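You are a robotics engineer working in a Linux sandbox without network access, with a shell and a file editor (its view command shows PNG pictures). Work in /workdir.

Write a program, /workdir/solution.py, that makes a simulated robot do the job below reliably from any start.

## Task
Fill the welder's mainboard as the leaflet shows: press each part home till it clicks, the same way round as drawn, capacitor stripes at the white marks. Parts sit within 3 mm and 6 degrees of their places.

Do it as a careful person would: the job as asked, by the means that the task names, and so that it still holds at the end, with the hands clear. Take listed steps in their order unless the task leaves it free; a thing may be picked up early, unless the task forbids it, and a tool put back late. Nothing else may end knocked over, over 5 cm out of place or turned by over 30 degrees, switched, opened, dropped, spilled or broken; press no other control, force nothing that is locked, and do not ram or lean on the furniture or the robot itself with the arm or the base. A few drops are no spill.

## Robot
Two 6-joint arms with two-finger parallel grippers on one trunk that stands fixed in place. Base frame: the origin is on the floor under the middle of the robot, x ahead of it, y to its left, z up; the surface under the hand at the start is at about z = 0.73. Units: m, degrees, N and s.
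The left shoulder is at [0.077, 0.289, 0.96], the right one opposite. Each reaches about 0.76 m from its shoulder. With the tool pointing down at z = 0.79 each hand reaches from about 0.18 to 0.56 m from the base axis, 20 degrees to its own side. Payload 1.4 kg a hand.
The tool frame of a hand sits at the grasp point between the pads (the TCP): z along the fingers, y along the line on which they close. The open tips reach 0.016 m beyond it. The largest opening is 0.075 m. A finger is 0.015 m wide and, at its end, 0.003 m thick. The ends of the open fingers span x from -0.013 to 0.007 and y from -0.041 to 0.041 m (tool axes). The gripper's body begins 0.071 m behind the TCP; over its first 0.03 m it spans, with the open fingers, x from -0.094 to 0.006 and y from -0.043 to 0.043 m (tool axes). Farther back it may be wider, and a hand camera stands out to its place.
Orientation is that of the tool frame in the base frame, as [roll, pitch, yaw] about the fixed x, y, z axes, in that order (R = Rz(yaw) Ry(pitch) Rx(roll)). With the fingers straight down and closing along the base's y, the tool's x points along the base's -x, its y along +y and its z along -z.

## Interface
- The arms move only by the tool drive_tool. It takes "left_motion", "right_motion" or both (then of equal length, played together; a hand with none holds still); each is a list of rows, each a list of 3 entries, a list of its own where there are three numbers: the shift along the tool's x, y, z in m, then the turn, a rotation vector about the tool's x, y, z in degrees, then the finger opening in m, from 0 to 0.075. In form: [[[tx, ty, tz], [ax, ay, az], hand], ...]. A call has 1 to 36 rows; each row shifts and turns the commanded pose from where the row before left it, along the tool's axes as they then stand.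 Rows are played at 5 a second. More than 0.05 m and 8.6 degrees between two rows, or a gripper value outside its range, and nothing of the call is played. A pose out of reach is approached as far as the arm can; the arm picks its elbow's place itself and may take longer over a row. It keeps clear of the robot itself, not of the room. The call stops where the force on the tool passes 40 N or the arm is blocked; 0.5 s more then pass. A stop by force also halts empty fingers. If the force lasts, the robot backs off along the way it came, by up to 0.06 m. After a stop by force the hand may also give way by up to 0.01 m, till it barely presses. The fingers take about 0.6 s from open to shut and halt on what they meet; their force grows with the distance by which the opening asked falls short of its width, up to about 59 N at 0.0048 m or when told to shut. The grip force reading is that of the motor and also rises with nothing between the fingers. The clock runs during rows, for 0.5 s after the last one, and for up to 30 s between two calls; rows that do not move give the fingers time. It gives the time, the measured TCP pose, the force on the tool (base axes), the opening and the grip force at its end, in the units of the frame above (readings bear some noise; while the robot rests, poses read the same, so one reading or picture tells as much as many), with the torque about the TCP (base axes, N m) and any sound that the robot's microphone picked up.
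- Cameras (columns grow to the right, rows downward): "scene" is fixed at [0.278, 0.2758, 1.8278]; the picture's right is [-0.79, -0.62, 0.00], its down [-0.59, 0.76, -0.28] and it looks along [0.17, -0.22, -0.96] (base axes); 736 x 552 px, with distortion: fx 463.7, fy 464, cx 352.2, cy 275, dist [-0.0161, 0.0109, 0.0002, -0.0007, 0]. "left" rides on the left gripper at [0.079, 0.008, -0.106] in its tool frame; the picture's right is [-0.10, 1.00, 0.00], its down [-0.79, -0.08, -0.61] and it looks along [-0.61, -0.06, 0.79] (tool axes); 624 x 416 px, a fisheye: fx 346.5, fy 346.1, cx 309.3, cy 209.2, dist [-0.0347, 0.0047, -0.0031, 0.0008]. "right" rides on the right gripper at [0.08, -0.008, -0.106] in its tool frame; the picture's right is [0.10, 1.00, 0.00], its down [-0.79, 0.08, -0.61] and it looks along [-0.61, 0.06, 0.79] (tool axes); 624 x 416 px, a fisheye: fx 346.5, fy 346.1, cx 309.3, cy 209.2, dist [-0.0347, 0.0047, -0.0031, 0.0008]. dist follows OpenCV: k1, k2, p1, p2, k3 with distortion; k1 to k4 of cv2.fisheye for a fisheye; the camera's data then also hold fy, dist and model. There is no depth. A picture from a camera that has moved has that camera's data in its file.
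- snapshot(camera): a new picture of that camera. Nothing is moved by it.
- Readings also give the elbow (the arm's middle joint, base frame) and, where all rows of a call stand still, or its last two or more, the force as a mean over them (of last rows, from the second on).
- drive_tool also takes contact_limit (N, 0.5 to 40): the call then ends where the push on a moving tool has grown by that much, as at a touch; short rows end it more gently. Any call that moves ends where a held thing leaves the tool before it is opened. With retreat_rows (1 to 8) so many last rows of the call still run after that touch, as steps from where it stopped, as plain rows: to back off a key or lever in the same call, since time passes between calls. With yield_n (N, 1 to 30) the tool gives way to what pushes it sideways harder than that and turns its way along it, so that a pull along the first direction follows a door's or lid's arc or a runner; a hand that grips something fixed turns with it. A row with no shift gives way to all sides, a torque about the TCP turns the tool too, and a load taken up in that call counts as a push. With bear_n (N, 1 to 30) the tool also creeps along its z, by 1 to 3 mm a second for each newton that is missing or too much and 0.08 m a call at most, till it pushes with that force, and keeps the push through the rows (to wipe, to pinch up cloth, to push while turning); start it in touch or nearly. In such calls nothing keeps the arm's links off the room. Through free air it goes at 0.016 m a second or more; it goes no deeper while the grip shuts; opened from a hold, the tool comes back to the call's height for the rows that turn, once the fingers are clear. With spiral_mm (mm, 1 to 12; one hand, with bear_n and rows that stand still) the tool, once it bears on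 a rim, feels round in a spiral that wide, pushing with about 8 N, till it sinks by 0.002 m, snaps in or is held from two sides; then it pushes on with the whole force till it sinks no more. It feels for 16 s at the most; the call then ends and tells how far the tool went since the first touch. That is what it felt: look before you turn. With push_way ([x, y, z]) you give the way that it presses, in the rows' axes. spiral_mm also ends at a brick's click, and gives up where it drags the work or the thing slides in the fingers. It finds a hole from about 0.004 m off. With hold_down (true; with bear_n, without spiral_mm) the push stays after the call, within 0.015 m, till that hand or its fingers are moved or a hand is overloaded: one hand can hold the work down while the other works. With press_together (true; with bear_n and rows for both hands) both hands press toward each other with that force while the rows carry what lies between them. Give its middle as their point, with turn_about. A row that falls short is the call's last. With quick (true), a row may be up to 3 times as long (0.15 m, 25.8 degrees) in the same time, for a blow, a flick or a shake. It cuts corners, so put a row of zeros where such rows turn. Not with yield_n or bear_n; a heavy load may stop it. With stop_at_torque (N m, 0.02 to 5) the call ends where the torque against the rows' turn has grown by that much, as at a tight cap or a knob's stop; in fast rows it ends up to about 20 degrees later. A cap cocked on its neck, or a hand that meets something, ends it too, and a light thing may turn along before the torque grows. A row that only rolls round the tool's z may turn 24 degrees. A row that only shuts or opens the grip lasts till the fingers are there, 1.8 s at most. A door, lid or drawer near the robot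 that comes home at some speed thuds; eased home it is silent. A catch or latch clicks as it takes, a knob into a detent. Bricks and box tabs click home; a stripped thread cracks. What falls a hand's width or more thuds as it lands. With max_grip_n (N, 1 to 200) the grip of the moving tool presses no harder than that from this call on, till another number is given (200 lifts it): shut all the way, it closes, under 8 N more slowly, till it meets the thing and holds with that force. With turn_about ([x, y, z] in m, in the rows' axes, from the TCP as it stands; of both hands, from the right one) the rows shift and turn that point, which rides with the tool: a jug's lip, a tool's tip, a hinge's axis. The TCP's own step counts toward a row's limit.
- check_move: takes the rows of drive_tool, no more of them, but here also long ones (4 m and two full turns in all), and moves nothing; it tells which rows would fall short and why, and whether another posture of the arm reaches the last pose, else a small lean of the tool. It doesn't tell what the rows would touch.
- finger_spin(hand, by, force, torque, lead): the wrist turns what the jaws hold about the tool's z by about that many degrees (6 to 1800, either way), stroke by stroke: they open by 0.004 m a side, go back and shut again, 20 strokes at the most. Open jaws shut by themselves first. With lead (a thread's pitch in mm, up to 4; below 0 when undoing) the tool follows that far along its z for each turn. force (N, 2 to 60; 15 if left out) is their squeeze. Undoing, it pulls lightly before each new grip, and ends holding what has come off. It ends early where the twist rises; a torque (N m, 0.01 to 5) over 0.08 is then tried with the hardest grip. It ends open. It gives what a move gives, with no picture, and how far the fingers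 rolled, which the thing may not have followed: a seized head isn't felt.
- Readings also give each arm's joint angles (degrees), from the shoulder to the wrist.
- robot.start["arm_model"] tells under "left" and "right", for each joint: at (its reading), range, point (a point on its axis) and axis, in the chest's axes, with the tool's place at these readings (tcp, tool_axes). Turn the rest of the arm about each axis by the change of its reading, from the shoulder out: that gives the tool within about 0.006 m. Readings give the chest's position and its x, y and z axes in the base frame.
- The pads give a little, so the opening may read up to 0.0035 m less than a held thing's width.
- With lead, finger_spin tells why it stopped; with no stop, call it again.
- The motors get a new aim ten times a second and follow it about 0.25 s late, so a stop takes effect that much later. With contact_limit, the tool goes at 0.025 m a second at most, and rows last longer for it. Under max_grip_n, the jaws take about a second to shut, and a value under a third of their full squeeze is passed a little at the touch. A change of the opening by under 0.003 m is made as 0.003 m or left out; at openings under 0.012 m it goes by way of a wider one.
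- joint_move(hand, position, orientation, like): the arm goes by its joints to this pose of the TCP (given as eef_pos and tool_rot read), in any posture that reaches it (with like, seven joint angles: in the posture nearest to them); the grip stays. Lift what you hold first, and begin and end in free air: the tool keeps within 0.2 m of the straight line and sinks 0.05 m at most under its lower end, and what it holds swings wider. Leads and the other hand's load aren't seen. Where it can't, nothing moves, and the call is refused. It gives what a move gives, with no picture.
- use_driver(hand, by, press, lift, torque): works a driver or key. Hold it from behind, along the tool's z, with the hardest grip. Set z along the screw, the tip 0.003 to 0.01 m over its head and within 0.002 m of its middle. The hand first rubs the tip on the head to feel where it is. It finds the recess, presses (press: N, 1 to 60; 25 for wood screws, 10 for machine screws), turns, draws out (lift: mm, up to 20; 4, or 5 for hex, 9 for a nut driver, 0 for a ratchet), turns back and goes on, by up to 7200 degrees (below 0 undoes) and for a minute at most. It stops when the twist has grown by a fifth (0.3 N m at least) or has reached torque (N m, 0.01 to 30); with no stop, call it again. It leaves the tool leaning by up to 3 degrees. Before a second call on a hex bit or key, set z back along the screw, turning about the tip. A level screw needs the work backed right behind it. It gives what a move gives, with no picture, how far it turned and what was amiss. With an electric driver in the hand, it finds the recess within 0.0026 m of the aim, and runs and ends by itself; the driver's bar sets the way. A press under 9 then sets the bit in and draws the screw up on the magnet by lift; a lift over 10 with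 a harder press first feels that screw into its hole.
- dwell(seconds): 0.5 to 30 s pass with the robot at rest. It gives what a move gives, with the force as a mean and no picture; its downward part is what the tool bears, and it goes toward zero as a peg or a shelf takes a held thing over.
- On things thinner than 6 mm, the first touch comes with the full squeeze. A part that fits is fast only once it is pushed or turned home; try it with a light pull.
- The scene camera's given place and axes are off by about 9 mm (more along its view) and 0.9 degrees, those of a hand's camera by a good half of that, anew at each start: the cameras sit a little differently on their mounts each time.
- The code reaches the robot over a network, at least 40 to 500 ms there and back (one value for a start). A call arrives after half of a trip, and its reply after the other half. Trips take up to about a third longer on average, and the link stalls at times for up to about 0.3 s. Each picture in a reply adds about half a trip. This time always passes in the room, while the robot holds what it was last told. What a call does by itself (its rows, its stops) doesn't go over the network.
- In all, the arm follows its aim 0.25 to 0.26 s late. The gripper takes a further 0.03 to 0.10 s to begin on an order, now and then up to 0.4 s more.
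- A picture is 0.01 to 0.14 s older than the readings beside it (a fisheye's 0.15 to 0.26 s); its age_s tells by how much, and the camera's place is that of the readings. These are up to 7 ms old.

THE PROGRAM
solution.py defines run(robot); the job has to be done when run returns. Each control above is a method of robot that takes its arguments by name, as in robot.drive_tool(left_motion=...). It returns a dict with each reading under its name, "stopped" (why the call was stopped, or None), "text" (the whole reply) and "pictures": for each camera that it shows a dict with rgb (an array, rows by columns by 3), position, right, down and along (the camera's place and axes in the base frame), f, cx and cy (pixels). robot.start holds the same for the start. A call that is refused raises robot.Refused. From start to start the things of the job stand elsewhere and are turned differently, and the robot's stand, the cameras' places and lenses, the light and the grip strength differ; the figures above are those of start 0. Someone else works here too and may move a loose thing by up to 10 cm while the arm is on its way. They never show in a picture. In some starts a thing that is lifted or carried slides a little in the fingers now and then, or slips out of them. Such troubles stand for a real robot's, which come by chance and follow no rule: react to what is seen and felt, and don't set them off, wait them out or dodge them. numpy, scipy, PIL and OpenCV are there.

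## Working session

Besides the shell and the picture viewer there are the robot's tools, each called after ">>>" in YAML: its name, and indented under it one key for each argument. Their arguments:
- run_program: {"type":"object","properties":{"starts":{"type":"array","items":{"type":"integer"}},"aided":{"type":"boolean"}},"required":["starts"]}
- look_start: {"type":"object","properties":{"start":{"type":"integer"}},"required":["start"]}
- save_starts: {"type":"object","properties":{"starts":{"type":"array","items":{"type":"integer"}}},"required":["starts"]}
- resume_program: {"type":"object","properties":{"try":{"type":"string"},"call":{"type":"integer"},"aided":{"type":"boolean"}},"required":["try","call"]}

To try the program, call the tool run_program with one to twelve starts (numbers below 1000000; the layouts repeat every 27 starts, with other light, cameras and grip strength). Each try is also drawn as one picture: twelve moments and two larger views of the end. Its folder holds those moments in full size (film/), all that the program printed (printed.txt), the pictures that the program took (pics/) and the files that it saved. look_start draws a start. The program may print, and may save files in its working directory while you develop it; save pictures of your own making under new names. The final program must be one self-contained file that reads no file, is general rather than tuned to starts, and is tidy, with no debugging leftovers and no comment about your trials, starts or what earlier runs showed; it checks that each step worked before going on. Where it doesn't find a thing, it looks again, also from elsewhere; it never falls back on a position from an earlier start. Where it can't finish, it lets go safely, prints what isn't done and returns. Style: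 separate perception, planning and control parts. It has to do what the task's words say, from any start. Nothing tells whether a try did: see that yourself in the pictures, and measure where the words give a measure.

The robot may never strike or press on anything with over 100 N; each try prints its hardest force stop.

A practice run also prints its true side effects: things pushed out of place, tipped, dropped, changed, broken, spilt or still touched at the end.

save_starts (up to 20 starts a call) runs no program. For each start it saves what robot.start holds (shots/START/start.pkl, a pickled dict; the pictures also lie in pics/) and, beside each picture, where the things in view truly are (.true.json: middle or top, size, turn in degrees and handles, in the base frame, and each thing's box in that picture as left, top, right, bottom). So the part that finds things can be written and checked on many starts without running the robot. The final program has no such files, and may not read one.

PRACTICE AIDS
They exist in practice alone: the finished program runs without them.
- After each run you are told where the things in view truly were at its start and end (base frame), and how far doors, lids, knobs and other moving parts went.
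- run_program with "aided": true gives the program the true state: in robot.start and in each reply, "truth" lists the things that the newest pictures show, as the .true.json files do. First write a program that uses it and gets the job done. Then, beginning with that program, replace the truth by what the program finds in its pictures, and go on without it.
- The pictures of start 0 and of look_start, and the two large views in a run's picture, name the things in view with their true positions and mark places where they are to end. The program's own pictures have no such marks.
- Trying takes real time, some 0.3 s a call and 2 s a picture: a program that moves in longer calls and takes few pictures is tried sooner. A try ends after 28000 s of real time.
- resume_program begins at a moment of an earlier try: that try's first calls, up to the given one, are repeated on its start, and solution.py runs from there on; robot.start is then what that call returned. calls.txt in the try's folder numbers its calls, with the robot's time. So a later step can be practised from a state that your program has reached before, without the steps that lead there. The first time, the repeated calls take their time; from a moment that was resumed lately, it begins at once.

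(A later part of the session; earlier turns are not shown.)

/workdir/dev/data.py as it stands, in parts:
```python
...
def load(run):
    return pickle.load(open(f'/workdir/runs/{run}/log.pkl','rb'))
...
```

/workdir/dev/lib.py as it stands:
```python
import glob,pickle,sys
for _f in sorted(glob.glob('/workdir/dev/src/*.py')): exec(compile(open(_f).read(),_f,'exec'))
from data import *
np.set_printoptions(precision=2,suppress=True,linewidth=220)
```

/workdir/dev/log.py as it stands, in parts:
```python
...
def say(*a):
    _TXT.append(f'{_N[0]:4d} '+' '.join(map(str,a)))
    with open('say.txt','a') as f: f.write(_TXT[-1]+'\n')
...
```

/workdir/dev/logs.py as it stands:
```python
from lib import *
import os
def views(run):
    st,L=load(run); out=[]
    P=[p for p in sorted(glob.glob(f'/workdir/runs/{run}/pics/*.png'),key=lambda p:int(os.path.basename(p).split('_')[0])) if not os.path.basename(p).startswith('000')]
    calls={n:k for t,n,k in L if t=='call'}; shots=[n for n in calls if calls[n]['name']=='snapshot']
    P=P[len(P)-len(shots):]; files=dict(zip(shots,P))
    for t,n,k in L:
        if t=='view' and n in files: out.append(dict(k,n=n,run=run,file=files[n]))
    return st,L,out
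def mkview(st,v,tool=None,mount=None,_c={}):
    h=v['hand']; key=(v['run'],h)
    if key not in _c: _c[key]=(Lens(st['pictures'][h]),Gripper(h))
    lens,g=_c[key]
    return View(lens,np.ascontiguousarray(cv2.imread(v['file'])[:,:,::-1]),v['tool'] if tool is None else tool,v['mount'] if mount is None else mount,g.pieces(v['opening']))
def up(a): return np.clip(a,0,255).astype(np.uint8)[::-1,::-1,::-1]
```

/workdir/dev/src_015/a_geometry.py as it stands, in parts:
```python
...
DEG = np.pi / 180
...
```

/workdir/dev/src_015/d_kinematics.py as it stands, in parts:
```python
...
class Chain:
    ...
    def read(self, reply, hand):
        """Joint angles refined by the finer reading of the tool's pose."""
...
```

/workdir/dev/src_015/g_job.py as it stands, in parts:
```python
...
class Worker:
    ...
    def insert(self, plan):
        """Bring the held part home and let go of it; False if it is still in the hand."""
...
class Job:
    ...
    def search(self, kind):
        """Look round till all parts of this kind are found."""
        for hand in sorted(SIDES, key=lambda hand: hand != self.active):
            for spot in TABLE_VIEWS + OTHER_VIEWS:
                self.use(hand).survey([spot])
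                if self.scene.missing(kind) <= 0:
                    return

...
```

```bash
cd /workdir/runs; for s in 5 6 7 9 10 11 12 13 14 15 16; do echo "start $s: $(grep RESULT 015_start$s/say.txt | grep -v ' 0$' | awk '{$2=""; print}' | tr '\n' ';')"; done; python3 - <<'E'
import re
def blocks(s):
    L=open(f'015_start{s}/say.txt').read().split('\n'); B=[];cur=[]
    for l in L:
        if ' PLAN ' in l and cur: B.append(cur); cur=[]
        cur.append(l)
    B.append(cur); return B
for s in (5,6,10,14):
    for b in blocks(s):
        if ' PLAN C5' in b[0] and any('put back' in l for l in b): print('==',s); print('\n'.join(b))
E
```

```text
start 5: 324  C5 put back;572  L1 put back;645  T1 Dropped;679  T1 no plan;723  C4 1;
start 6: 352  C5 put back;659  C4 1;
start 7: 97  F2 1;561  C4 put back;562  C4 Halted;734  C3 1;846  C1 no plan;
start 9: 274  X1 put back;409  C5 1;
start 10: 95  F2 1;348  C5 put back;451  C6 1;609  L1 1;693  C4 1;
start 11: 320  X1 put back;323  X1 Halted;572  G2 1;626  L1 1;
start 12: 473  G2 put back;518  G2 no plan;532  L1 Dropped;567  L1 no plan;748  C3 put back;828  C3 put back;994  C1 no plan;
start 13: 75  F1 1;135  F2 2;448  Q2 1;611  C4 1;
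start 14: 329  C5 put back;559  G2 put back;641  L1 2;734  C4 1;
start 15: 128  F2 put back;453  Q2 no plan;556  L1 Dropped;557  L1 no plan;608  T1 1;680  C4 2;
start 16: 404  Q1 2;543  L1 1;639  C4 put back;697  C4 1;
== 5
 249 PLAN C5 right tilt 40 side 1 cost 2.2 [ 0.392 -0.206  0.725] 
 251 look True [] [ 1.6  0.7  0.8  1.7 -1.2  0.8] 0.91
 253 down [ 1.3  0.6 -1.8  0.4 -0.4  0. ] [ 2.3  0.7 -1.7  0.4  0.8  1. ] 0.87
 257 down [ 0.2 -0.3 -4.1 -0.1 -0.  -0.1] [-3.   0.1  1.3 -0.6  3.5 -0.4] 0.85
 259 shut 39.1 [-0.8  0.4 -0.2 -0.3 -0.6 -0. ]
 264 hover  [-6.4 -1.9 29.7] [-9.7  4.4  0.9] b0.64 p0.80 0.1  
 266 hover  [-3.1 -2.9 12.2] [-10.1   2.9  -0.1] b0.57 p0.87 0.2  
 267 aim    [-4.9 -4.  10. ] [-10.5   3.3   0. ]   
 269 touch  [-3.6 -4.9  4.5] [-10.9   3.   -0. ]   
 272 sweep  [ 0.3 -1.9  1.9] [-11.5   2.1  -0.5] b0.60 p0.88 0.2  
 273 F6     [-0.8 -2.   2.2] [ 0.1  0.2 -0.1]   F4.1
 274 F13    [-0.2 -3.9  0.2] [-0.2 -0.1  0.1]   F15.9
 275 !! stopped in row 7 (right hand): the arm was blocked; the commanded pose is now the measured one []
 276 end    [-0.1 -0.5  2.5] [0.5 0.4 0.3] b0.51 p0.88 0.2  
 284 hover  [-1.3 -8.6 24.2] [-10.4   3.3   0.8] b0.62 p0.82 0.1  
 286 hover  [-6.8 -3.5 14.1] [-9.7  3.3 -0.4] b0.57 p0.86 0.2  
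 287 aim    [-6.2 -6.7 10.8] [-10.6   3.1  -0.2]   
 289 touch  [-4.4 -8.3  4.9] [-11.    2.4  -0. ]   
 292 sweep  [ 0.3 -1.8  1.8] [-11.2   2.   -0.4] b0.58 p0.88 0.3  
 293 F6     [-1.1 -1.7  2.3] [ 0.2  0.  -0.1]   F3.0
 294 F13    [-0.5 -3.8 -0.1] [-0.2 -0.3  0.2]   F17.6
 295 F19    [ 1.7 -7.4 -3.2] [-0.8 -0.9  0.4]   F24.2
 296 !! stopped in row 7 (right hand): the arm was blocked; the commanded pose is now the measured one []
 297 end    [ 0.1 -0.7  2.6] [ 0.6 -0.  -0.3] b0.51 p0.88 0.2  
 305 hover  [-2.1 -0.5 24.4] [-9.8  4.5  0.8] b0.65 p0.80 0.1  
 307 hover  [-2.1 -0.9 13.1] [-10.4   2.7  -0.1] b0.57 p0.86 0.2  
 308 aim    [-3.8 -1.6  9.1] [-10.6   2.9   0.1]   
 310 touch  [-3.3 -3.8  3.5] [-10.9   2.5   0.1]   
 313 sweep  [ 0.4 -2.   2. ] [-11.5   1.9  -0.6] b0.59 p0.88 0.3  
 314 F6     [-0.6 -1.8  2.2] [ 0.3  0.  -0.3]   F3.3
 315 F13    [-0.2 -3.7 -0.2] [-0.  -0.3 -0. ]   F16.7
 316 F19    [ 2.7 -6.7 -3.2] [-0.5 -1.   0.1]   F24.0
 317 !! stopped in row 7 (right hand): the arm was blocked; the commanded pose is now the measured one []
 318 end    [-0.1 -0.5  2.5] [0.9 0.2 0.2] b0.54 p0.87 0.2  
 324 RESULT C5 put back
== 6
 274 PLAN C5 right tilt 35 side 1 cost 1.2 [ 0.401 -0.174  0.724] 
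 276 look True [] [-2.   0.   0.3  0.9 -0.2  1.5] 0.89
 278 down [ 1.5  0.2 -0.5  0.1 -0.5 -0.1] [-0.6 -0.2 -0.4 -1.5  3.9 -0.5] 0.87
 280 down [ 1.   0.  -2.8  0.1 -0.5  0.2] [-0.5 -1.4  1.6 -1.3  3.1 -0.3] 0.8
 281 shut 39.0 [ 0.1 -1.2 -1.2  0.2 -0.4 -0. ]
 286 hover  [-4.6 -2.7 24.8] [-16.1   3.4   0.3] b0.71 p0.62 0.1 free0.79 [-0.  -0.7 -6.6] SLIP  
 288 hover  [-2.1 -3.9  4.6] [-10.3   3.5   0.1] b0.67 p0.82 -0.1  
 293 aim    [-2.  -2.9  5.5] [-10.2   3.7  -0.3]   
 295 touch  [-3.7 -5.4  3.3] [-10.3   3.5  -0. ]   
 298 sweep  [ 0.4 -1.6  1.8] [-10.1   2.8   0. ] b0.66 p0.81 0.1  
 299 F6     [-0.5 -1.7  1.8] [0.  0.3 0.1]   F2.8
 300 F13    [-0.6 -3.7 -1.8] [-0.1  0.1  0.3]   F15.5
 301 F19    [ 2.  -6.8 -5.7] [-0.7 -0.4  0.5]   F22.5
 302 !! stopped in row 7 (right hand): the arm was blocked; the commanded pose is now the measured one []
 303 end    [-1.  -0.2  1. ] [1.1 1.7 0.9] b0.54 p0.83 -0.2  
 310 hover  [-3.5 -7.6 24. ] [-9.9  2.2 -1.4] b0.68 p0.86 -0.1  
 312 hover  [-4.9 -6.9 10.9] [-10.1   4.6   1.3] b0.67 p0.83 -0.0  
 317 aim    [-6.4 -8.4  8.4] [-10.3   3.5   0.3]   
 319 touch  [-5.1 -8.9  3.9] [-10.5   3.1   0.2]   
 322 sweep  [ 0.3 -2.   2.4] [-11.2   2.1  -1. ] b0.66 p0.83 0.1  
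 323 F6     [-0.6 -1.8  2. ] [0.  0.1 0. ]   F3.0
 324 F13    [-0.8 -3.6 -1.9] [-0.1 -0.1  0.2]   F16.9
 325 F19    [-0.3 -8.2 -5.6] [-0.7 -0.6  0.6]   F23.9
 326 !! stopped in row 7 (right hand): the arm was blocked; the commanded pose is now the measured one []
 327 end    [-1.  -0.2  1.3] [1.2 1.5 1.2] b0.52 p0.84 -0.2  
 334 hover  [-1.9  0.1 25.1] [-9.9  2.9 -0.5] b0.68 p0.80 -0.3  
 336 hover  [-2.7 -1.2 10. ] [-10.1   3.9   0.3] b0.66 p0.80 0.0  
 337 aim    [-2.6 -1.6  6.4] [-10.3   4.   -0.2]   
 339 touch  [-1.  -0.7  2.8] [-10.4   3.9  -0.5]   
 342 sweep  [ 0.5 -1.3  3.2] [-10.9   3.2  -0.3] b0.65 p0.81 0.2  
 343 F6     [-0.5 -1.6  1.8] [-0.1 -0.   0. ]   F3.3
 344 F13    [-0.4 -3.4 -1.8] [-0.3 -0.3  0.2]   F17.2
 345 F19    [ 1.1 -6.9 -5.5] [-0.9 -0.8  0.5]   F25.0
 346 !! stopped in row 7 (right hand): the arm was blocked; the commanded pose is now the measured one []
 347 end    [-1.  -0.2  1.1] [1.  1.4 0.7] b0.53 p0.84 -0.2  
 352 RESULT C5 put back
== 10
 281 PLAN C5 right tilt 35 side 1 cost 1.4 [ 0.389 -0.152  0.729] 
 283 look True [] [ 1.3 -0.1 -0.9 -0.1 -1.4 -1.1] 0.91
 285 down [ 0.3  1.4 -2.2  0.  -0.4  0.4] [ 1.   0.1 -0.7 -0.6 -1.9  0.3] 0.9
 287 down [ 0.4  1.4 -3.   0.5 -0.3 -0.2] [-0.5  0.1  0.4  0.5  0.8  1.3] 0.91
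 290 shut 39.0 [-0.4  0.5  0.5  0.  -0.7  0.4]
 295 hover  [-2.4 -0.4 26.2] [-9.7  5.3  0.9] b0.71 p0.71 0.7  
 297 hover  [-2.6 -1.4 14.2] [-9.7  3.2 -0.3] b0.70 p0.76 0.8  
 300 aim    [-5.1 -2.5 10.7] [-10.8   3.8  -0.1]   
 302 touch  [-3.7 -4.6  3.9] [-11.3   3.2  -0.1]   
 305 sweep  [29.9 27.3 -0.3] [-16.3   0.1  -4.2] b0.69 p0.62 1.0 free0.80 [-1.9  0.9 -6.5] SLIP  
 306 end    [30.9 27.7 -0.2] [-16.2  -0.1  -4. ] b0.68 p0.85 0.1  
 310 hover  [-0.  -6.9 18.9] [-10.9   2.6  -0.8] b0.67 p0.83 -0.0  
 312 hover  [-3.4 -5.5 12.6] [-10.3   3.7   0.1] b0.68 p0.83 0.1  
 313 aim    [-5.  -6.8  8.3] [-11.    4.2   0.4]   
 315 touch  [-3.5 -6.4  4.5] [-11.2   4.1   0.1]   
 318 sweep  [ 0.2 -1.4  1.6] [-12.1   3.9   0.8] b0.68 p0.80 0.1  
 319 F6     [-0.7 -1.8  1.9] [ 0.1 -0.1  0.5]   F4.1
 320 F13    [-0.3 -3.6 -1.2] [-0.2 -0.3  0.7]   F16.6
 321 F19    [ 3.4 -4.4 -3.9] [-0.8 -0.7  0.5]   F23.2
 322 !! stopped in row 7 (right hand): the arm was blocked; the commanded pose is now the measured one []
 323 end    [-0. -1.  2.] [ 0.9  0.7 -0. ] b0.51 p0.78 -0.0  
 331 hover  [-1.2 -5.9 23.1] [-10.3   3.2   0.6] b0.68 p0.84 -0.0  
 333 hover  [-3.1 -0.1 15. ] [-9.9  4.6  0.5] b0.67 p0.83 -0.1  
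 335 aim    [-4.2 -1.5  9.9] [-9.3  4.   0.1]   
 337 touch  [-3.4 -2.8  2.9] [-9.4  3.5  0.2]   
 340 sweep  [ 0.2 -1.8  1.8] [-9.5  2.8 -0.5] b0.66 p0.82 0.1  
 341 F6     [-0.5 -2.4  2.4] [ 0.7  0.4 -0. ]   F2.6
 342 F13    [ 0.1 -4.4 -1.3] [0.5 0.3 0.1]   F16.2
 343 !! stopped in row 7 (right hand): the arm was blocked; the commanded pose is now the measured one []
 344 end    [-0.1 -0.9  2. ] [1.7 1.5 0.8] b0.48 p0.64 0.1 free0.68 [-11.5  -1.3 -28.2]  
 348 RESULT C5 put back
== 14
 254 PLAN C5 right tilt 35 side 1 cost 1.7 [ 0.35  -0.226  0.725] 
 256 look True [] [ 4.8  0.1  0.6  0.6 -0.5  0.1] 0.84
 258 down [ 0.8 -0.6 -2.4  0.2 -0.4 -0.2] [-1.  -0.2  1.5 -2.6  4.1  0.9] 0.9
 260 down [ 2.   0.1 -3.3  0.  -0.5 -0.1] [-1.6 -0.6  1.8 -2.   2.9 -2. ] 0.85
 262 shut 39.4 [ 0.1  0.4  1.2 -0.4 -0.9 -0. ]
 267 hover  [-3.9 -1.9 28.2] [-9.9  3.5 -0.7] b0.61 p0.83 0.1  
 269 hover  [-4.4 -2.2 13.6] [-9.9  3.8  0.3] b0.57 p0.85 0.1  
 270 aim    [-5.4 -2.9 10. ] [-10.2   4.1   0.3]   
 272 touch  [-3.6 -4.6  4.7] [-10.7   3.7   0.1]   
 275 sweep  [ 0.3 -1.7  1.4] [-11.5   3.5  -0.3] b0.55 p0.84 0.1  
 276 F6     [-0.6 -2.2  1.9] [-0.   0.1 -0.3]   F4.6
 277 F13    [-0.8 -4.8 -1.3] [-0.3 -0.  -0.1]   F16.8
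 278 F19    [ 0.1 -8.2 -4.6] [-0.9 -0.4  0.2]   F23.3
 279 !! stopped in row 7 (right hand): the arm was blocked; the commanded pose is now the measured one []
 280 end    [-0.1 -0.2  1.5] [1.6 1.4 0.6] b0.54 p0.76 0.1  
 288 hover  [-3.6 -5.5 24.5] [-9.9  3.5  0.5] b0.59 p0.85 0.1  
 290 hover  [-4.2 -3.4 13.6] [-9.8  3.2 -0.9] b0.53 p0.85 0.1  
 291 aim    [-6.3 -5.9  7.5] [-10.7   3.4  -0.2]   
 293 touch  [-6.4 -7.9  4.4] [-11.    3.1  -0.1]   
 296 sweep  [ 0.1 -1.8  1.9] [-11.7   2.8  -0.5] b0.56 p0.86 0.1  
 297 F6     [-0.8 -1.9  2.2] [ 0.4  0.1 -0.2]   F3.8
 298 F13    [-0.9 -4.4 -1. ] [-0. -0.  0.]   F16.6
 299 F19    [ 1.6 -7.3 -4.8] [-0.7 -0.4  0.2]   F23.0
 300 !! stopped in row 7 (right hand): the arm was blocked; the commanded pose is now the measured one []
 301 end    [-0.1 -0.3  1.7] [1.5 1.1 0.5] b0.54 p0.75 0.1  
 309 hover  [-2.1 -1.2 25. ] [-10.1   3.3   0.5] b0.61 p0.84 0.1  
 311 hover  [-0.9 -0.2 11.9] [-9.9  2.4 -1.4] b0.56 p0.85 0.2  
 313 aim    [-3.9 -1.3 10. ] [-10.4   2.7  -0.1]   
 315 touch  [-2.1 -2.1  3.5] [-10.7   2.3  -0.2]   
 318 sweep  [-0.  -1.4  1.5] [-11.7   3.    0.8] b0.59 p0.85 0.2  
 319 F6     [-0.5 -2.3  2.5] [-0.2 -0.1  0.1]   F4.7
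 320 F13    [-0.9 -4.6 -1.1] [-0.6 -0.2  0.4]   F16.2
 321 F19    [ 1.5 -7.6 -4.6] [-1.3 -0.6  0.5]   F22.8
 322 !! stopped in row 7 (right hand): the arm was blocked; the commanded pose is now the measured one []
 323 end    [-0.2 -0.3  1.3] [1.3 0.9 0.3] b0.54 p0.74 0.1  
 329 RESULT C5 put back
```

```bash
cd /workdir/runs; cat > ../dev/stat.py <<'E'
import re,sys,glob,collections
def blocks(f):
    L=open(f).read().split('\n'); B=[];cur=[]
    for l in L:
        if ' PLAN ' in l and cur: B.append(cur); cur=[]
        cur.append(l)
    B.append(cur); return B
if __name__=='__main__':
  R=collections.defaultdict(list)
  for f in sorted(glob.glob(f'/workdir/runs/{sys.argv[1]}_start*/say.txt')):
    s=f.split('start')[1].split('/')[0]
    if s=='8' and sys.argv[1]=='015': continue
    for b in blocks(f):
        m=re.search(r'PLAN (.*) (left|right) tilt (-?\d+) side (-?\d)',b[0])
        if not m: continue
        out=[];last=''
        for l in b:
            w=l.split()
            if len(w)<2: continue
            if w[1]=='touch': last='t'
            if w[1]=='sweep': last='s'
            if re.match(r'F\d+$',w[1]):
                last=w[1][1:]
            if w[1]=='!!': last+='!'+('b' if 'blocked' in l else 'f' if 'force' in l else 'o')
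            if w[1]=='end': out.append(last+'x')
            if w[1]=='RESULT' and w[-1].isdigit(): out.append(last)
        if out: R[m[1]].append(f"{s}:{m[2][0]}{m[3]}[{' '.join(out)}]")
  for k,v in R.items(): print(k.ljust(6),' '.join(v))
E
python3 ../dev/stat.py 015
```

```text
F1     10:l10[6] 11:l15[25!f] 12:l5[13] 13:l10[29x 28] 14:l5[13] 15:l10[13] 16:l5[13] 5:l10[13] 6:l5[13] 7:l10[6] 9:l10[19!f]
F2     10:l20[30x 13] 11:l10[13] 12:l25[13] 13:l0[30x 30x 13] 14:l5[13] 15:l5[30x 30x 30x] 15:l10[6] 16:l30[28] 5:l10[6] 6:l10[13] 7:l10[30x 13] 9:l5[13]
F1 F2  10:l25[19] 11:l20[19] 12:l20[19] 13:l20[19] 14:l20[13] 15:l20[13] 16:l20[19] 5:l20[13] 6:l20[13] 7:l20[19] 9:l20[13]
D1     10:l25[19] 11:l20[19] 12:l25[19] 13:l20[13] 14:l25[19] 15:l20[19] 16:l25[19] 5:l25[19] 6:l25[19] 7:l20[13] 9:l25[19]
K2     10:l20[25] 11:l20[19] 12:l25[24] 13:l20[24] 14:l20[24] 15:l20[25] 16:l20[19] 5:l20[25] 6:l20[24] 7:l20[25] 9:l25[24]
K1     10:l40[19!b] 11:l20[25] 12:l20[25] 13:l20[25] 14:l20[25] 15:l20[25] 16:l20[25] 5:l20[25] 6:l20[25] 7:l20[25] 9:l20[19]
X1     10:r20[19] 11:r20[sx sx sx] 11:r15[19] 12:r10[19] 13:r20[13] 14:r20[19] 15:r20[13] 16:r20[19] 5:r25[19] 6:r20[19] 7:r20[19] 9:r10[sx sx sx] 9:r20[19]
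X2     10:r20[19] 11:r20[19] 12:r20[19] 13:r20[19] 14:r20[19] 15:r20[19] 16:r20[19] 5:r5[19] 6:r20[19] 7:r5[13] 9:r20[19]
C5     10:r35[sx 19!bx 13!bx] 10:l20[19] 11:l20[19] 12:l20[19] 13:l15[19] 14:r35[19!bx 19!bx 19!bx] 14:l20[19] 15:l20[19] 16:l10[19] 5:r40[13!bx 19!bx 19!bx] 5:l20[19] 6:r35[19!bx 19!bx 19!bx] 6:l20[19] 7:l20[19] 9:r30[sx 19]
C6     10:l20[sx 19] 11:r25[19] 12:r25[19] 13:r25[19] 14:r25[19] 15:l20[19] 16:r25[13] 5:r25[13] 6:r20[19] 7:r15[19] 9:r20[13]
Q1     10:r30[19] 11:r30[13] 12:r30[13] 13:r30[22!b] 14:r30[13] 15:r35[13!b] 16:r35[sx 13!bx 19] 5:r35[19] 6:r30[13] 7:r25[13] 9:r30[19]
Q2     10:r25[19] 11:r25[19] 12:r25[13] 13:r25[6x 13] 14:r25[13] 16:r25[19] 5:r25[13] 6:r25[19] 7:r20[13] 9:r25[19]
G1     10:r30[13] 11:r30[13] 12:r30[13] 13:r25[13] 14:r30[13] 15:r30[13] 16:r30[13] 5:r30[13] 6:r30[13] 7:r25[6] 9:r30[13]
G2     10:r20[13] 11:r20[sx 13] 12:r20[19!bx 19!bx 19!bx] 13:r45[13] 14:r30[19!bx 19!bx sx] 15:r25[13] 16:r20[13] 5:r25[13] 6:r20[13] 7:r15[13] 9:r30[13]
L1     10:r35[13!bx 13!b] 11:r35[19!bx 19!f] 13:r35[19!b] 14:r35[19!bx sx 19] 16:r35[sx 19] 5:r40[13!bx 13!bx 13!bx] 5:r35[19!b] 6:r35[19!b] 7:r30[22] 9:r35[13!b]
T1     10:r35[13!b] 11:r35[13!b] 12:r35[13!b] 13:r35[19] 14:r40[13!b] 15:r40[13!bx 13!b] 16:r40[19] 6:r40[13] 7:r35[19] 9:r40[13!b]
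C4     10:l40[t!ox 13!b] 11:l40[13!b] 12:r40[13!b] 13:l40[sx 13!b] 14:l40[!ox 13!b] 15:l40[6x sx 13] 16:l40[sx sx sx] 16:l40[6x 13!b] 5:l40[sx 13!b] 6:l40[t!ox 13!b] 7:l40[!fx !f!bx !f!b!fx] 7:l40[13!b] 9:l40[13!b]
C3     10:l35[13!b] 11:l35[13] 12:l40[6x 6x 6x] 12:l40[6x 6x sx] 12:l40[13] 13:l35[13!b] 14:l40[13] 15:l35[13!b] 16:l40[13!b] 5:l35[13!b] 6:l40[13!b] 7:l35[sx 13] 9:l40[13!b]
C2     10:l30[19] 11:l35[19] 12:l35[13] 13:l30[19] 14:l35[13] 15:l30[19] 16:l35[19] 5:l30[19] 6:l35[13!b] 7:l40[13!b] 9:l35[19]
C1     10:l30[19] 11:l30[19] 13:l30[19] 14:l40[13!b] 15:l30[19] 16:l30[19] 5:l30[19] 6:l30[19] 9:l40[13!b]
```

```bash
cd /workdir/runs; cat > ../dev/blk.py <<'E'
import sys; sys.path.insert(0,'/workdir/dev')
from stat_ import blocks
run=sys.argv[1]
for a in sys.argv[2:]:
    s,lab,*k=a.split(':')
    B=[b for b in blocks(f'/workdir/runs/{run}_start{s}/say.txt') if f' PLAN {lab} l' in b[0] or f' PLAN {lab} r' in b[0]]
    B=[b for b in B if len(b)>3]
    for i,b in enumerate(B):
        if not k or str(i) in k[0]: print('==',s); print('\n'.join(l[:150].replace('; the commanded pose is now the measured one','') for l in b))
E
mv ../dev/stat.py ../dev/stat_.py; python3 ../dev/blk.py 015 12:G2 14:G2 11:G2 9:X1:0 11:X1
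```

```text
== 12
 392 PLAN G2 right tilt 20 side 1 cost 0.0 [ 0.505 -0.342  0.723] 
 394 look True [] [-1.  -0.1  0.7 -0.3  0.4  0.6] 0.94
 396 down [ 0.6  0.7 -3.7  0.1  0.   0.1] [-0.4 -0.   0.3  0.1 -0.2  0.1] 0.93
 398 down [ 2.1  0.6 -2.7 -0.2 -0.3  0.2] [-0.2 -0.2  0.2  0.4  0.   0.1] 0.91
 401 shut 52.9 [ 1.5  2.2  0.6  0.2 -0.2  0.3]
 406 hover  [-3.3 -3.1 23.3] [-9.9  3.6  0.7] b0.73 p0.76 0.5  
 408 hover  [-2.5 -4.3  7.4] [-10.2   3.1  -2.8] b0.70 p0.52 -3.6 free0.63 [ -5.9  -2.4 -16. ]  
 411 aim    [-3.6 -3.   9. ] [-10.2   3.7  -0. ]   
 413 touch  [-3.  -5.7 -1.1] [-10.8   3.5   0. ]   
 416 sweep  [-0.1 -4.  -0.8] [-33.2   2.2   2.6] b0.71 p0.49 -3.2 free0.80 [ -2.4  -1.8 -22.5] SLIP  
 419 sweep  [ 0.  -4.2 -0.4] [-33.6   2.    2.4] b0.73 p0.81 -0.1  
 420 F6     [-2.4 -2.8 -1.4] [0.3 0.9 0.1]   F0.7
 421 F13    [-2.2 -4.3 -4. ] [-0.   0.5  0.6]   F17.7
 422 F19    [-0.7 -9.1 -8.3] [-0.8 -0.4  1.1]   F23.3
 423 !! stopped in row 7 (right hand): the arm was blocked []
 424 end    [ 0.2 -1.2  0. ] [ 1.  -1.  -0.1] b0.65 p0.73 1.1  
 430 hover  [-4.3 -1.8 28.4] [11.7  2.7  0.3] b0.67 p0.51 1.0 free0.81 [ 3.   2.6 20.8] SLIP  
 432 hover  [-5.7 -5.5  8. ] [-11.    3.9   1. ] b0.72 p0.55 -3.9 free0.64 [-2.8 -2.3 -0.6]  
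 436 aim    [-5.4 -4.7  8.7] [-10.9   3.7   0.2]   
 438 touch  [-4.7 -9.5 -1.4] [-11.9   3.2   0.4]   
 441 sweep  [-0.4 -4.1 -1.2] [-33.6   2.8   2.5] b0.69 p0.34 -2.9 free0.79 [ -4.2  -1.5 -22. ] SLIP  
 444 sweep  [-0.  -4.5 -0.3] [-34.8   2.1   2.1] b0.71 p0.79 0.1  
 445 F6     [-2.2 -3.1 -0.6] [0.2 0.6 0.4]   F0.9
 446 F13    [-1.9 -5.1 -4. ] [-0.3 -0.1  1.3]   F16.7
 447 F19    [-0.7 -9.2 -8.5] [-1.  -0.9  1.8]   F23.1
 448 !! stopped in row 7 (right hand): the arm was blocked []
 449 end    [ 0.1 -1.4 -0.5] [ 0.8 -0.1  0.1] b0.67 p0.79 1.1  
 456 hover  [-1.8  3.5 29. ] [13.2  3.   0.2] b0.67 p0.52 1.3 free0.81 [ 2.8  3.2 22.3] SLIP  
 458 hover  [-3.1  1.  11.5] [-11.    3.1  -0.3] b0.71 p0.81 -0.5  
 459 aim    [-2.2 -1.4  7.5] [-10.4   3.4  -0.2]   
 461 touch  [-2.7 -4.4  1.9] [-10.9   3.1  -0. ]   
 464 sweep  [-0.4 -2.7 -2. ] [-29.9   3.4   2.7] b0.70 p0.36 -2.8 free0.78 [ -2.7  -2.  -19.7] SLIP  
 465 F6     [-0.9 -1.  -0.3] [ 0.1 -0.1  1.2]   F2.7
 466 F13    [-0.4 -2.7 -3.7] [-0.4 -0.7  2.1]   F16.3
 467 F19    [ 1.9 -6.5 -7.5] [-1.2 -1.   2.4]   F23.7
 468 !! stopped in row 7 (right hand): the arm was blocked []
 469 end    [-0.6 -0.7 -0.3] [ 0.5  1.1 -0. ] b0.63 p0.55 1.9 free0.69 [-3.7  0.1  3.6]  
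 473 RESULT G2 put back
== 12
 482 PLAN G2 right tilt 25 side -1 cost 1.6 [ 0.484 -0.278  0.724] 
 484 look False [] [0. 0. 0. 0. 0. 0.] 0.0
 484 search
 518 RESULT G2 no plan
== 14
 483 PLAN G2 right tilt 30 side -1 cost 1.1 [ 0.596 -0.297  0.725] 
 485 look True [] [-3.9 -0.6  1.1  0.  -0.1  0.5] 0.94
 487 down [ 2.3  0.9 -1.3 -0.1 -0.5 -0.1] [-0.4 -1.5  0.4  0.2 -0.3 -0.2] 0.91
 491 down [ 1.  -0.4 -3.8  0.1 -0.3  0.1] [ 0.3  1.3 -0.4  0.4 -0.1  0. ] 0.93
 496 shut 52.8 [ 0.2  1.2 -0.1 -0.1 -0.1  0. ]
 501 hover  [ 1.3 -4.9 23.6] [-8.8 -3.   0.6] b0.76 p0.91 0.9  
 503 hover  [ 3.1 -4.5 14.1] [-10.   -2.2   1.2] b0.72 p0.71 1.7  
 508 aim    [ 5.2 -1.9  8.6] [-9.6 -2.9 -0.2]   
 510 touch  [ 5.5 -3.1  4.6] [-10.   -2.9  -0.3]   
 513 sweep  [-0.2 -5.1  2.6] [-25.9  -2.7  -2.2] b0.67 p0.52 -0.7 free0.76 [ -5.1   1.2 -14.3] SLIP  
 516 sweep  [-0.1 -4.8  2.3] [-27.1  -3.7  -1.5] b0.67 p0.79 0.3  
 517 F6     [ 2.  -5.  -0.6] [-0.4  0.2 -0.6]   F1.3
 518 F13    [ 2.  -7.3 -3.7] [-0.9  0.3 -0.4]   F19.2
 519 F19    [  2.6 -13.2  -8.9] [-1.8 -0.3 -0.2]   F23.9
 520 !! stopped in row 7 (right hand): the arm was blocked []
 521 end    [-0.1 -4.7  1.4] [ 1.1 -0.3  0.9] b0.65 p0.87 0.7  
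 527 hover  [ 5.3 -5.8 22.8] [-9.4 -3.   1.3] b0.70 p0.79 0.5  
 529 hover  [ 5.9 -4.7 12.1] [-9.9 -2.8  0. ] b0.66 p0.78 0.3  
 530 aim    [ 2.3 -5.1 10.8] [-10.   -2.    0.2]   
 532 touch  [ 5.1 -6.8  3.7] [-10.8  -2.3  -0.1]   
 535 sweep  [ 0.3 -3.3  0.8] [-12.8  -3.3  -2.9] b0.68 p0.77 0.9  
 536 F6     [ 1.  -4.   0.9] [-0.5  0.8 -1. ]   F2.4
 537 F13    [ 0.5 -6.5 -2. ] [-1.1  0.9 -0.8]   F17.4
 538 F19    [  1.  -12.3  -7.1] [-2.   0.4 -0.7]   F23.2
 539 !! stopped in row 7 (right hand): the arm was blocked []
 540 end    [ 0.1 -4.7  2.3] [0.5 1.1 0.1] b0.63 p0.81 0.5  
 548 hover  [ 2.6 -2.  23.1] [-9.3 -3.   0.9] b0.71 p0.80 0.4  
 550 hover  [ 2.9 -1.9 12.3] [-10.   -2.9  -1.6] b0.67 p0.81 0.2  
 551 aim    [ 1.8 -1.1  8.5] [-10.   -3.3   0. ]   
 553 touch  [ 1.5 -3.4  3.8] [-10.5  -3.6   0.2]   
 556 sweep  [-14.7   8.4   6.2] [-8.7 -0.9  0.7] b0.64 p0.79 0.2  
 557 end    [-14.9   8.4   6.3] [-8.7 -0.9  0.7] b0.62 p0.79 0.2  
 559 RESULT G2 put back
== 11
 534 PLAN G2 right tilt 20 side 1 cost 0.0 [ 0.448 -0.356  0.727] 
 536 look True [] [ 0.8 -2.2 -1.3 -0.   0.9  0.2] 0.95
 538 down [ 1.1  1.4 -3.3  0.  -0.2  0. ] [-0.3 -0.6  0.4  0.1  0.3 -0.1] 0.95
 540 down [-1.1  0.9 -4.  -0.  -0.  -0. ] [ 0.   0.4  0.2  0.2 -0.1 -0.2] 0.94
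 542 shut 52.8 [-1.6 -0.1 -0.4 -0.4  0.   0.1]
 547 hover  [-3.4 -3.6 24.5] [-10.1   2.8  -0.6] b0.75 p0.82 0.3  
 549 hover  [-3.2 -2.8 -0. ] [-4.9  1.  -0.2] b0.69 p0.43 -3.4 free0.79 [  1.7 -13.7   5.2] SLIP  
 551 aim    [-5.6 -1.5 11. ] [-9.4  3.7  0.1]   
 553 touch  [-6.3 -2.8 -1.4] [-9.8  3.5  0.2]   
 556 sweep  [-5.   7.1  7.1] [-3.1  4.9 -2.3] b0.73 p0.45 -1.3 free0.66 [ 1.9 13.3  6.2] SLIP  
 557 end    [-4.7  7.1  8.2] [-3.1  5.  -1.6] b0.72 p0.67 1.2 free0.82 [ -2.3   0.5 -12.3]  
 561 hover  [ -2.1 -10.5  16.6] [-11.    2.8  -0.4] b0.70 p0.75 -0.5  
 563 hover  [-5.8 -1.1 14.4] [-9.   3.4  0.1] b0.69 p0.75 -0.6  
 564 aim    [-5.4 -4.6 10.7] [-10.    3.7   0.3]   
 566 touch  [-5.5 -7.4  3.5] [-10.8   3.4   0.3]   
 569 sweep  [ 0.3 -0.5  1.7] [-10.7   2.9  -0. ] b0.65 p0.75 -0.8  
 570 F6     [ 0.  -1.2  0.2] [-0.3 -0.1 -0.2]   F3.5
 571 heard  snap
 571 F13    [-0.7 -3.  -2.8] [-0.5 -0.  -0. ]  SNAP F17.9
 572 RESULT G2 1
== 9
 213 PLAN X1 right tilt 10 side 1 cost 3.9 [ 0.301 -0.257  0.733] 
 216 look True [] [ 0.2 -0.3 -2.1  0.1  0.3 -0.3] 0.79
 218 down [-4.8 -2.2 -3.5  0.3  0.8  0.1] [ 0.5  0.5 -0.5 -0.5  1.6  0. ] 0.75
 221 down [-3.   0.1 -3.2  0.1  0.5  0.2] [ 0.4  0.2  0.1 -0.2  0.9 -0.1] 0.79
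 223 shut 41.8 [-0.4  0.3 -0.5  0.1 -0.1  0. ]
 228 hover  [-3.7  7.4 32.4] [-7.3  3.7 -0. ] b0.79 p0.78 1.4  
 230 hover  [-3.9  3.  18.8] [-8.1  3.4 -0.3] b0.79 p0.78 1.4  
 234 aim    [-4.5 -1.8  9.9] [-9.8  3.8 -0.1]   
 236 touch  [-4.6 -0.7  5.7] [-9.9  3.7 -0.1]   
 239 sweep  [18.1 54.4 10.4] [-1.   1.9 -1.3] b0.81 p0.79 1.5  
 240 end    [18.4 54.5 10.3] [-1.   1.9 -1.1] b0.82 p0.81 1.4  
 244 hover  [-3.  -4.3 19.3] [-9.   3.3  0.1] b0.77 p0.81 1.4  
 246 hover  [-5.9 -0.6 16.3] [-8.1  3.5 -0.3] b0.79 p0.81 1.5  
 249 aim    [-5.6 -5.   9.2] [-9.8  3.4 -0.1]   
 251 touch  [-6.  -3.8  5.6] [-9.7  3.3 -0.1]   
 254 sweep  [16.9 25.5  1.6] [-6.4  0.8 -0.9] b0.82 p0.79 1.2  
 255 end    [17.  25.4  1.6] [-6.4  0.8 -0.9] b0.82 p0.79 1.3  
 259 hover  [-2.1  1.1 21.3] [-8.5  3.1 -0.7] b0.79 p0.78 1.4  
 261 hover  [-6.5  4.7 18.6] [-7.8  4.5  0.5] b0.79 p0.77 1.4  
 266 aim    [-6.   1.9 11.9] [-9.4  4.3  0.1]   
 268 touch  [-6.9  2.8  6.5] [-9.8  4.1  0. ]   
 271 sweep  [16.3 57.2 10.4] [-0.8  2.2 -2.1] b0.82 p0.77 1.4  
 272 end    [16.5 57.  10. ] [-0.8  2.4 -2.1] b0.81 p0.78 1.3  
 274 RESULT X1 put back
== 11
 254 PLAN X1 right tilt 20 side -1 cost 0.0 [ 0.38  -0.311  0.73 ] 
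 257 look True [] [ 2.4  0.5 -2.2  0.2 -0.   0.3] 0.8
 259 down [-10.4  -0.4  -7.6   0.4   1.1   0.3] [-1.5 -0.1  0.5 -0.5  1.2 -0. ] 0.77
 264 down [-6.9  0.4 -6.6  0.   0.6  0.1] [ 0.   0.   0.3 -0.5  1.4 -0.2] 0.79
 266 shut 42.1 [-0.1 -0.2  0.6 -0.1 -1.2 -0.2]
 271 hover  [ 8.1  8.  28. ] [-8.4 -3.9 -1.3] b0.77 p0.83 0.7  
 273 hover  [ 5.9  9.4 23.6] [-8.  -3.2 -0.2] b0.73 p0.80 0.9  
 278 aim    [-0.5  4.9  8.6] [-8.2 -3.3 -0.3]   
 280 touch  [-2.3 14.2  5.6] [-7.5 -3.1 -0.6]   
 283 sweep  [-24.5  64.   12.8] [-1.4  0.5 -1.9] b0.77 p0.81 0.9  
 284 end    [-25.   64.1  12.8] [-1.4  0.6 -1.9] b0.77 p0.82 0.8  
 288 hover  [ 0.3  2.4 24.9] [-8.4 -3.3  0.9] b0.75 p0.81 1.0  
 290 hover  [-2.1  5.5 18.1] [-7.4 -2.6 -0.1] b0.74 p0.82 1.0  
 295 aim    [ 0.7  4.  15.5] [-7.5 -3.5 -0.1]   
 297 touch  [-0.1 11.7  5.2] [-7.6 -3.6 -0.4]   
 300 sweep  [-18.7  62.8  11.3] [-1.5 -0.2 -2.4] b0.78 p0.77 0.7  
 301 end    [-19.   62.8  11.4] [-1.5 -0.2 -2.4] b0.78 p0.77 0.7  
 305 hover  [-3.3  8.2 28.6] [-7.7 -3.   0.4] b0.71 p0.83 0.7  
 307 hover  [ 1.4 14.3 17.4] [-7.5 -2.6 -1.3] b0.76 p0.79 0.9  
 312 aim    [-6.  12.4 20.1] [-7.4 -1.8  0. ]   
 314 touch  [-6.4 18.8  1.8] [-8.  -2.4 -0.4]   
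 317 sweep  [-20.3  64.3   4.4] [-2.5  0.2 -2.5] b0.79 p0.77 0.8  
 318 end    [-20.8  64.3   4.5] [-2.4  0.3 -2.5] b0.78 p0.77 0.8  
 320 RESULT X1 put back
 321 !! None ["out of reach, approached as far as the arm can: row 1 (row 1: the arm can't take that pose from this posture; short by 0.011 m and 1.0 
 323 RESULT X1 Halted
== 11
 332 PLAN X1 right tilt 15 side -1 cost 1.6 [ 0.362 -0.279  0.726] 
 334 look True [] [ 1.7 -1.3  2.8 -0.3  0.9  0.1] 0.81
 336 down [ 0.3 -0.  -5.1 -0.   0.1  0.1] [-1.1  0.6 -0.  -0.2  1.2  0.4] 0.77
 338 down [ 1.1 -1.9 -2.5  0.2  0.2 -0.8] [ 0.4 -0.3 -0.1  0.   1.1 -0.1] 0.78
 340 shut 42.1 [-0.1 -0.4  1.2 -0.   0.5  0.2]
 345 hover  [ 0.7 -6.7 23.8] [-9.4 -2.7  0.4] b0.70 p0.81 0.7  
 347 hover  [ 3.1 -4.8 15.2] [-9.3 -3.   0. ] b0.71 p0.82 0.8  
 349 aim    [ 3.5 -3.4  7.8] [-9.3 -3.  -0. ]   
 351 touch  [ 3.4 -3.7  5.6] [-9.4 -3.  -0.1]   
 354 sweep  [-0.9  0.2  4.2] [-8.9 -3.   0.1] b0.76 p0.80 0.7  
 355 F6     [0.  0.  3.4] [ 0.3 -0.6  0.1]   F2.9
 356 F13    [ 1.4 -1.   0.9] [ 0.  -0.8  0.1]   F14.7
 357 heard  snap
 357 F19    [ 2.6 -1.9 -1.3] [-0.3 -0.9  0.1]  SNAP F23.4
 358 RESULT X1 0
```

```bash
cd /workdir/dev; cat > cmd.py <<'E'
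from logs import *
run,hand=sys.argv[1:3]; lo,hi=map(int,sys.argv[3:5])
st,L=load(run)
for t,n,k in L:
    if not lo<=n<=hi: continue
    if t=='view' and k['hand']==hand: print(n,'   view lead',((k['command']-k['joints'])/DEG).round(2),'q',(k['joints']/DEG).round(0))
    if t=='call' and k['name']!='snapshot' and (hand+'_motion' in k['args'] or k['args'].get('hand')==hand):
        tx=k['reply']['text'].split('\n'); odd=[l for l in tx if not re.match(r'(left|right|chest|clock)',l)]
        print(n,k['name'],len(k['args'].get(hand+'_motion',[])),k['reply'][hand+'_eef_pos'],odd)
E
mv cmd.py cm.py; python3 cm.py 015_start11 right 0 340 | cut -c1-260
```

```text
0    view lead [0. 0. 0. 0. 0. 0.] q [28. 10. 97. 72. 89. 27.]
3 joint_move 0 [0.3185, -0.4587, 0.9602] []
5 drive_tool 11 [0.358, -0.1983, 0.9566] []
6    view lead [-0.01  1.04 -0.82 -1.69  0.79  0.68] q [ 19.   7. 102.  58.  90.  -3.]
7 drive_tool 8 [0.4968, -0.1039, 0.9153] []
8    view lead [ 0.49  1.11 -0.84  1.37  1.18  1.42] q [24. 48. 51. 69. 96. 23.]
9 drive_tool 9 [0.5002, -0.2984, 0.9388] []
10    view lead [-0.37  0.26  0.83  0.43 -1.02 -1.2 ] q [ 0. 45. 50. 78. 90.  0.]
11 drive_tool 9 [0.4842, -0.4753, 0.9403] []
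12    view lead [-0.14  1.72 -1.65  1.39 -1.02 -1.01] q [-21.  53.  36.  85.  87. -21.]
13 drive_tool 8 [0.3286, -0.4635, 0.9545] []
14    view lead [-0.61 -1.5   0.44 -1.01  1.11 -1.48] q [-27.  18.  89.  73.  91. -28.]
15 drive_tool 9 [0.3401, -0.273, 0.9506] []
16    view lead [ 0.17  0.72 -1.    1.18  0.91  0.95] q [ 5. 14. 96. 72. 90.  5.]
17 drive_tool 9 [0.3195, -0.4654, 0.963] []
256 drive_tool 13 [0.3943, -0.3125, 0.8148] ['stops so far: 1, the hardest at 40 N']
257    view lead [ 0.14  0.43  2.22 -0.55 -1.11  0.12] q [ -2.  18. 124.  20.  85. -16.]
258 drive_tool 8 [0.3949, -0.3154, 0.7801] ['stops so far: 1, the hardest at 40 N']
259    view lead [-0.8   0.43  2.55 -1.14 -1.58 -1.83] q [ -3.  23. 127.  11.  85. -17.]
260 drive_tool 4 [0.3916, -0.316, 0.7766] ['stops so far: 1, the hardest at 40 N']
261 drive_tool 4 [0.3858, -0.3158, 0.7723] ['stops so far: 1, the hardest at 40 N']
262 drive_tool 4 [0.3837, -0.3152, 0.7726] ['stops so far: 1, the hardest at 40 N']
263 drive_tool 5 [0.3901, -0.3165, 0.762] ['stops so far: 1, the hardest at 40 N']
264    view lead [-0.58  0.61  2.59 -1.24 -0.43 -1.13] q [ -3.  25. 129.   7.  84. -18.]
265 drive_tool 4 [0.3834, -0.3155, 0.755] ['stops so far: 1, the hardest at 40 N']
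266 drive_tool 2 [0.3833, -0.3159, 0.755] ['stops so far: 1, the hardest at 40 N']
267 drive_tool 12 [0.3898, -0.3154, 0.8554] ['stops so far: 1, the hardest at 40 N']
268 drive_tool 11 [0.4574, -0.0483, 0.8595] ['stops so far: 1, the hardest at 40 N']
269    view lead [0.73 0.33 1.59 0.58 0.17 1.11] q [ 33.  42.  74.  48. 101.  32.]
270 drive_tool 8 [0.463, -0.0541, 0.8164] ['stops so far: 1, the hardest at 40 N']
271    view lead [ 0.21 -0.39  2.84 -0.   -1.72  0.29] q [31. 55. 60. 59. 98. 32.]
272 drive_tool 8 [0.4645, -0.0493, 0.8122] ['stops so far: 1, the hardest at 40 N']
273    view lead [ 0.97 -2.32  4.93 -2.62 -1.74 -0.96] q [32. 55. 61. 56. 97. 31.]
274 drive_tool 4 [0.4612, -0.0453, 0.8062] ['stops so far: 1, the hardest at 40 N']
275 drive_tool 4 [0.4541, -0.0478, 0.7962] ['stops so far: 1, the hardest at 40 N']
276 drive_tool 4 [0.4607, -0.0436, 0.7976] ['stops so far: 1, the hardest at 40 N']
277 drive_tool 4 [0.4611, -0.0436, 0.7965] ['stops so far: 1, the hardest at 40 N']
278 drive_tool 4 [0.4602, -0.0424, 0.7973] ['stops so far: 1, the hardest at 40 N']
279 drive_tool 7 [0.4642, -0.0417, 0.7942] ['stops so far: 1, the hardest at 40 N']
280 drive_tool 4 [0.4688, -0.041, 0.7932] ['stops so far: 1, the hardest at 40 N']
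281 drive_tool 7 [0.5028, -0.0472, 0.7962] ['stops so far: 1, the hardest at 40 N']
282 drive_tool 7 [0.5147, -0.0194, 0.799] ['stops so far: 1, the hardest at 40 N']
283    view lead [ 0.72 -1.53  5.44 -3.31 -1.92  0.97] q [32. 65. 45. 55. 98. 32.]
284    view lead [ 0.72 -1.53  5.44 -3.31 -1.92  0.97] q [32. 65. 45. 55. 98. 32.]
285 drive_tool 8 [0.5199, -0.0175, 0.8606] ['stops so far: 1, the hardest at 40 N']
286    view lead [ 0.63 -1.5   5.73 -1.33 -1.16  0.52] q [32. 66. 29. 69. 98. 32.]
287 drive_tool 11 [0.4582, -0.0435, 0.8147] ['stops so far: 1, the hardest at 40 N']
288    view lead [ 1.05 -4.16  4.85 -2.72 -1.65 -0.78] q [33. 55. 61. 57. 97. 31.]
289 drive_tool 7 [0.461, -0.0422, 0.8071] ['stops so far: 1, the hardest at 40 N']
290    view lead [ 0.74 -3.54  4.08 -2.16 -1.27  1.26] q [33. 55. 63. 54. 98. 32.]
291 drive_tool 4 [0.4606, -0.0419, 0.8067] ['stops so far: 1, the hardest at 40 N']
292 drive_tool 4 [0.4608, -0.0423, 0.8066] ['stops so far: 1, the hardest at 40 N']
293 drive_tool 4 [0.4608, -0.0418, 0.8065] ['stops so far: 1, the hardest at 40 N']
294 drive_tool 4 [0.4585, -0.0436, 0.8047] ['stops so far: 1, the hardest at 40 N']
295 drive_tool 4 [0.4599, -0.0449, 0.8046] ['stops so far: 1, the hardest at 40 N']
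296 drive_tool 7 [0.4628, -0.0442, 0.7944] ['stops so far: 1, the hardest at 40 N']
297 drive_tool 4 [0.4671, -0.0439, 0.7935] ['stops so far: 1, the hardest at 40 N']
298 drive_tool 7 [0.5042, -0.0505, 0.7967] ['stops so far: 1, the hardest at 40 N']
299 drive_tool 7 [0.5133, -0.0249, 0.7978] ['stops so far: 1, the hardest at 40 N']
300    view lead [ 1.   -0.63  3.58 -2.7  -1.71  1.16] q [31. 64. 47. 54. 99. 32.]
301    view lead [ 1.   -0.63  3.58 -2.7  -1.71  1.16] q [31. 64. 47. 54. 99. 32.]
302 drive_tool 8 [0.5191, -0.0219, 0.8655] ['stops so far: 1, the hardest at 40 N']
303    view lead [ 0.69 -4.76  5.42 -1.33 -1.24  0.72] q [31. 64. 32. 68. 99. 32.]
304 drive_tool 11 [0.4628, -0.0405, 0.8179] ['stops so far: 1, the hardest at 40 N']
305    view lead [ 0.99 -3.93  4.22 -2.39 -1.66 -0.83] q [33. 55. 59. 58. 97. 31.]
306 drive_tool 8 [0.4692, -0.0477, 0.8041] ['stops so far: 1, the hardest at 40 N']
307    view lead [ 0.44 -0.08  4.38 -2.35 -1.71  1.02] q [31. 56. 60. 55. 97. 32.]
308 drive_tool 4 [0.4634, -0.0432, 0.8032] ['stops so far: 1, the hardest at 40 N']
309 drive_tool 4 [0.4636, -0.0432, 0.8028] ['stops so far: 1, the hardest at 40 N']
310 drive_tool 4 [0.4648, -0.0434, 0.8038] ['stops so far: 1, the hardest at 40 N']
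311 drive_tool 4 [0.4677, -0.0407, 0.8065] ['stops so far: 1, the hardest at 40 N']
312 drive_tool 4 [0.4679, -0.0407, 0.8072] ['stops so far: 1, the hardest at 40 N']
313 drive_tool 7 [0.4695, -0.0406, 0.7933] ['stops so far: 1, the hardest at 40 N']
314 drive_tool 4 [0.4741, -0.0402, 0.7884] ['stops so far: 1, the hardest at 40 N']
315 drive_tool 7 [0.5058, -0.047, 0.7906] ['stops so far: 1, the hardest at 40 N']
316 drive_tool 7 [0.5151, -0.0236, 0.7909] ['stops so far: 1, the hardest at 40 N']
317    view lead [ 0.93 -1.49  5.14 -4.04 -2.02  1.15] q [31. 66. 45. 55. 97. 32.]
318    view lead [ 0.93 -1.49  5.14 -4.04 -2.02  1.15] q [31. 66. 45. 55. 97. 32.]
319 drive_tool 9 [0.5202, -0.0192, 0.8575] ['stops so far: 1, the hardest at 40 N']
320    view lead [ 0.65 -4.73 11.78 -4.73 -0.72  0.72] q [31. 70. 21. 74. 97. 32.]
321 drive_tool 12 [0.5339, -0.0148, 0.8799] ['stops so far: 1, the hardest at 40 N']
322 joint_move 0 [0.5337, -0.0108, 0.8843] ['stops so far: 1, the hardest at 40 N']
324 drive_tool 13 [0.3613, -0.2828, 0.8573] ['stops so far: 1, the hardest at 40 N']
325 drive_tool 11 [0.3588, -0.2767, 0.7625] ['stops so far: 1, the hardest at 40 N']
326 drive_tool 4 [0.3619, -0.282, 0.7621] ['stops so far: 1, the hardest at 40 N']
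327 drive_tool 9 [0.3643, -0.2833, 0.7545] ['stops so far: 1, the hardest at 40 N']
328 drive_tool 5 [0.3639, -0.2815, 0.7544] ['stops so far: 1, the hardest at 40 N']
329 drive_tool 3 [0.3644, -0.2815, 0.7555] ['stops so far: 1, the hardest at 40 N']
330 drive_tool 2 [0.3634, -0.2811, 0.7549] ['stops so far: 1, the hardest at 40 N']
331 drive_tool 11 [0.36, -0.2812, 0.844] ['stops so far: 1, the hardest at 40 N']
332 drive_tool 2 [0.3603, -0.2811, 0.8459] ['stops so far: 1, the hardest at 40 N']
333 drive_tool 8 [0.3632, -0.2815, 0.8112] ['stops so far: 1, the hardest at 40 N']
334    view lead [ 0.17  1.16  0.76 -1.35 -0.39 -0.83] q [  4.  16. 127.  23.  91.   3.]
335 drive_tool 8 [0.3654, -0.2847, 0.7786] ['stops so far: 1, the hardest at 40 N']
336    view lead [-0.31  1.29  0.86 -1.66 -0.36 -0.51] q [  3.  22. 129.  16.  91.   3.]
337 drive_tool 6 [0.3638, -0.2801, 0.7582] ['stops so far: 1, the hardest at 40 N']
338    view lead [ 0.5   1.05  0.48 -0.93 -0.38 -0.78] q [  4.  25. 130.  11.  91.   2.]
339 drive_tool 4 [0.3653, -0.284, 0.7546] ['stops so far: 1, the hardest at 40 N']
340 drive_tool 2 [0.3656, -0.2838, 0.7546] ['stops so far: 1, the hardest at 40 N']
```

```bash
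cd /workdir/dev; python3 ov.py 015_start12:406 015_start12:408 015_start12:416 015_start12:424 015_start12:430 015_start14:513
```

```text
406 gate card
408 gate card
416 gate card
424 gate card
430 gate card
513 gate card
```

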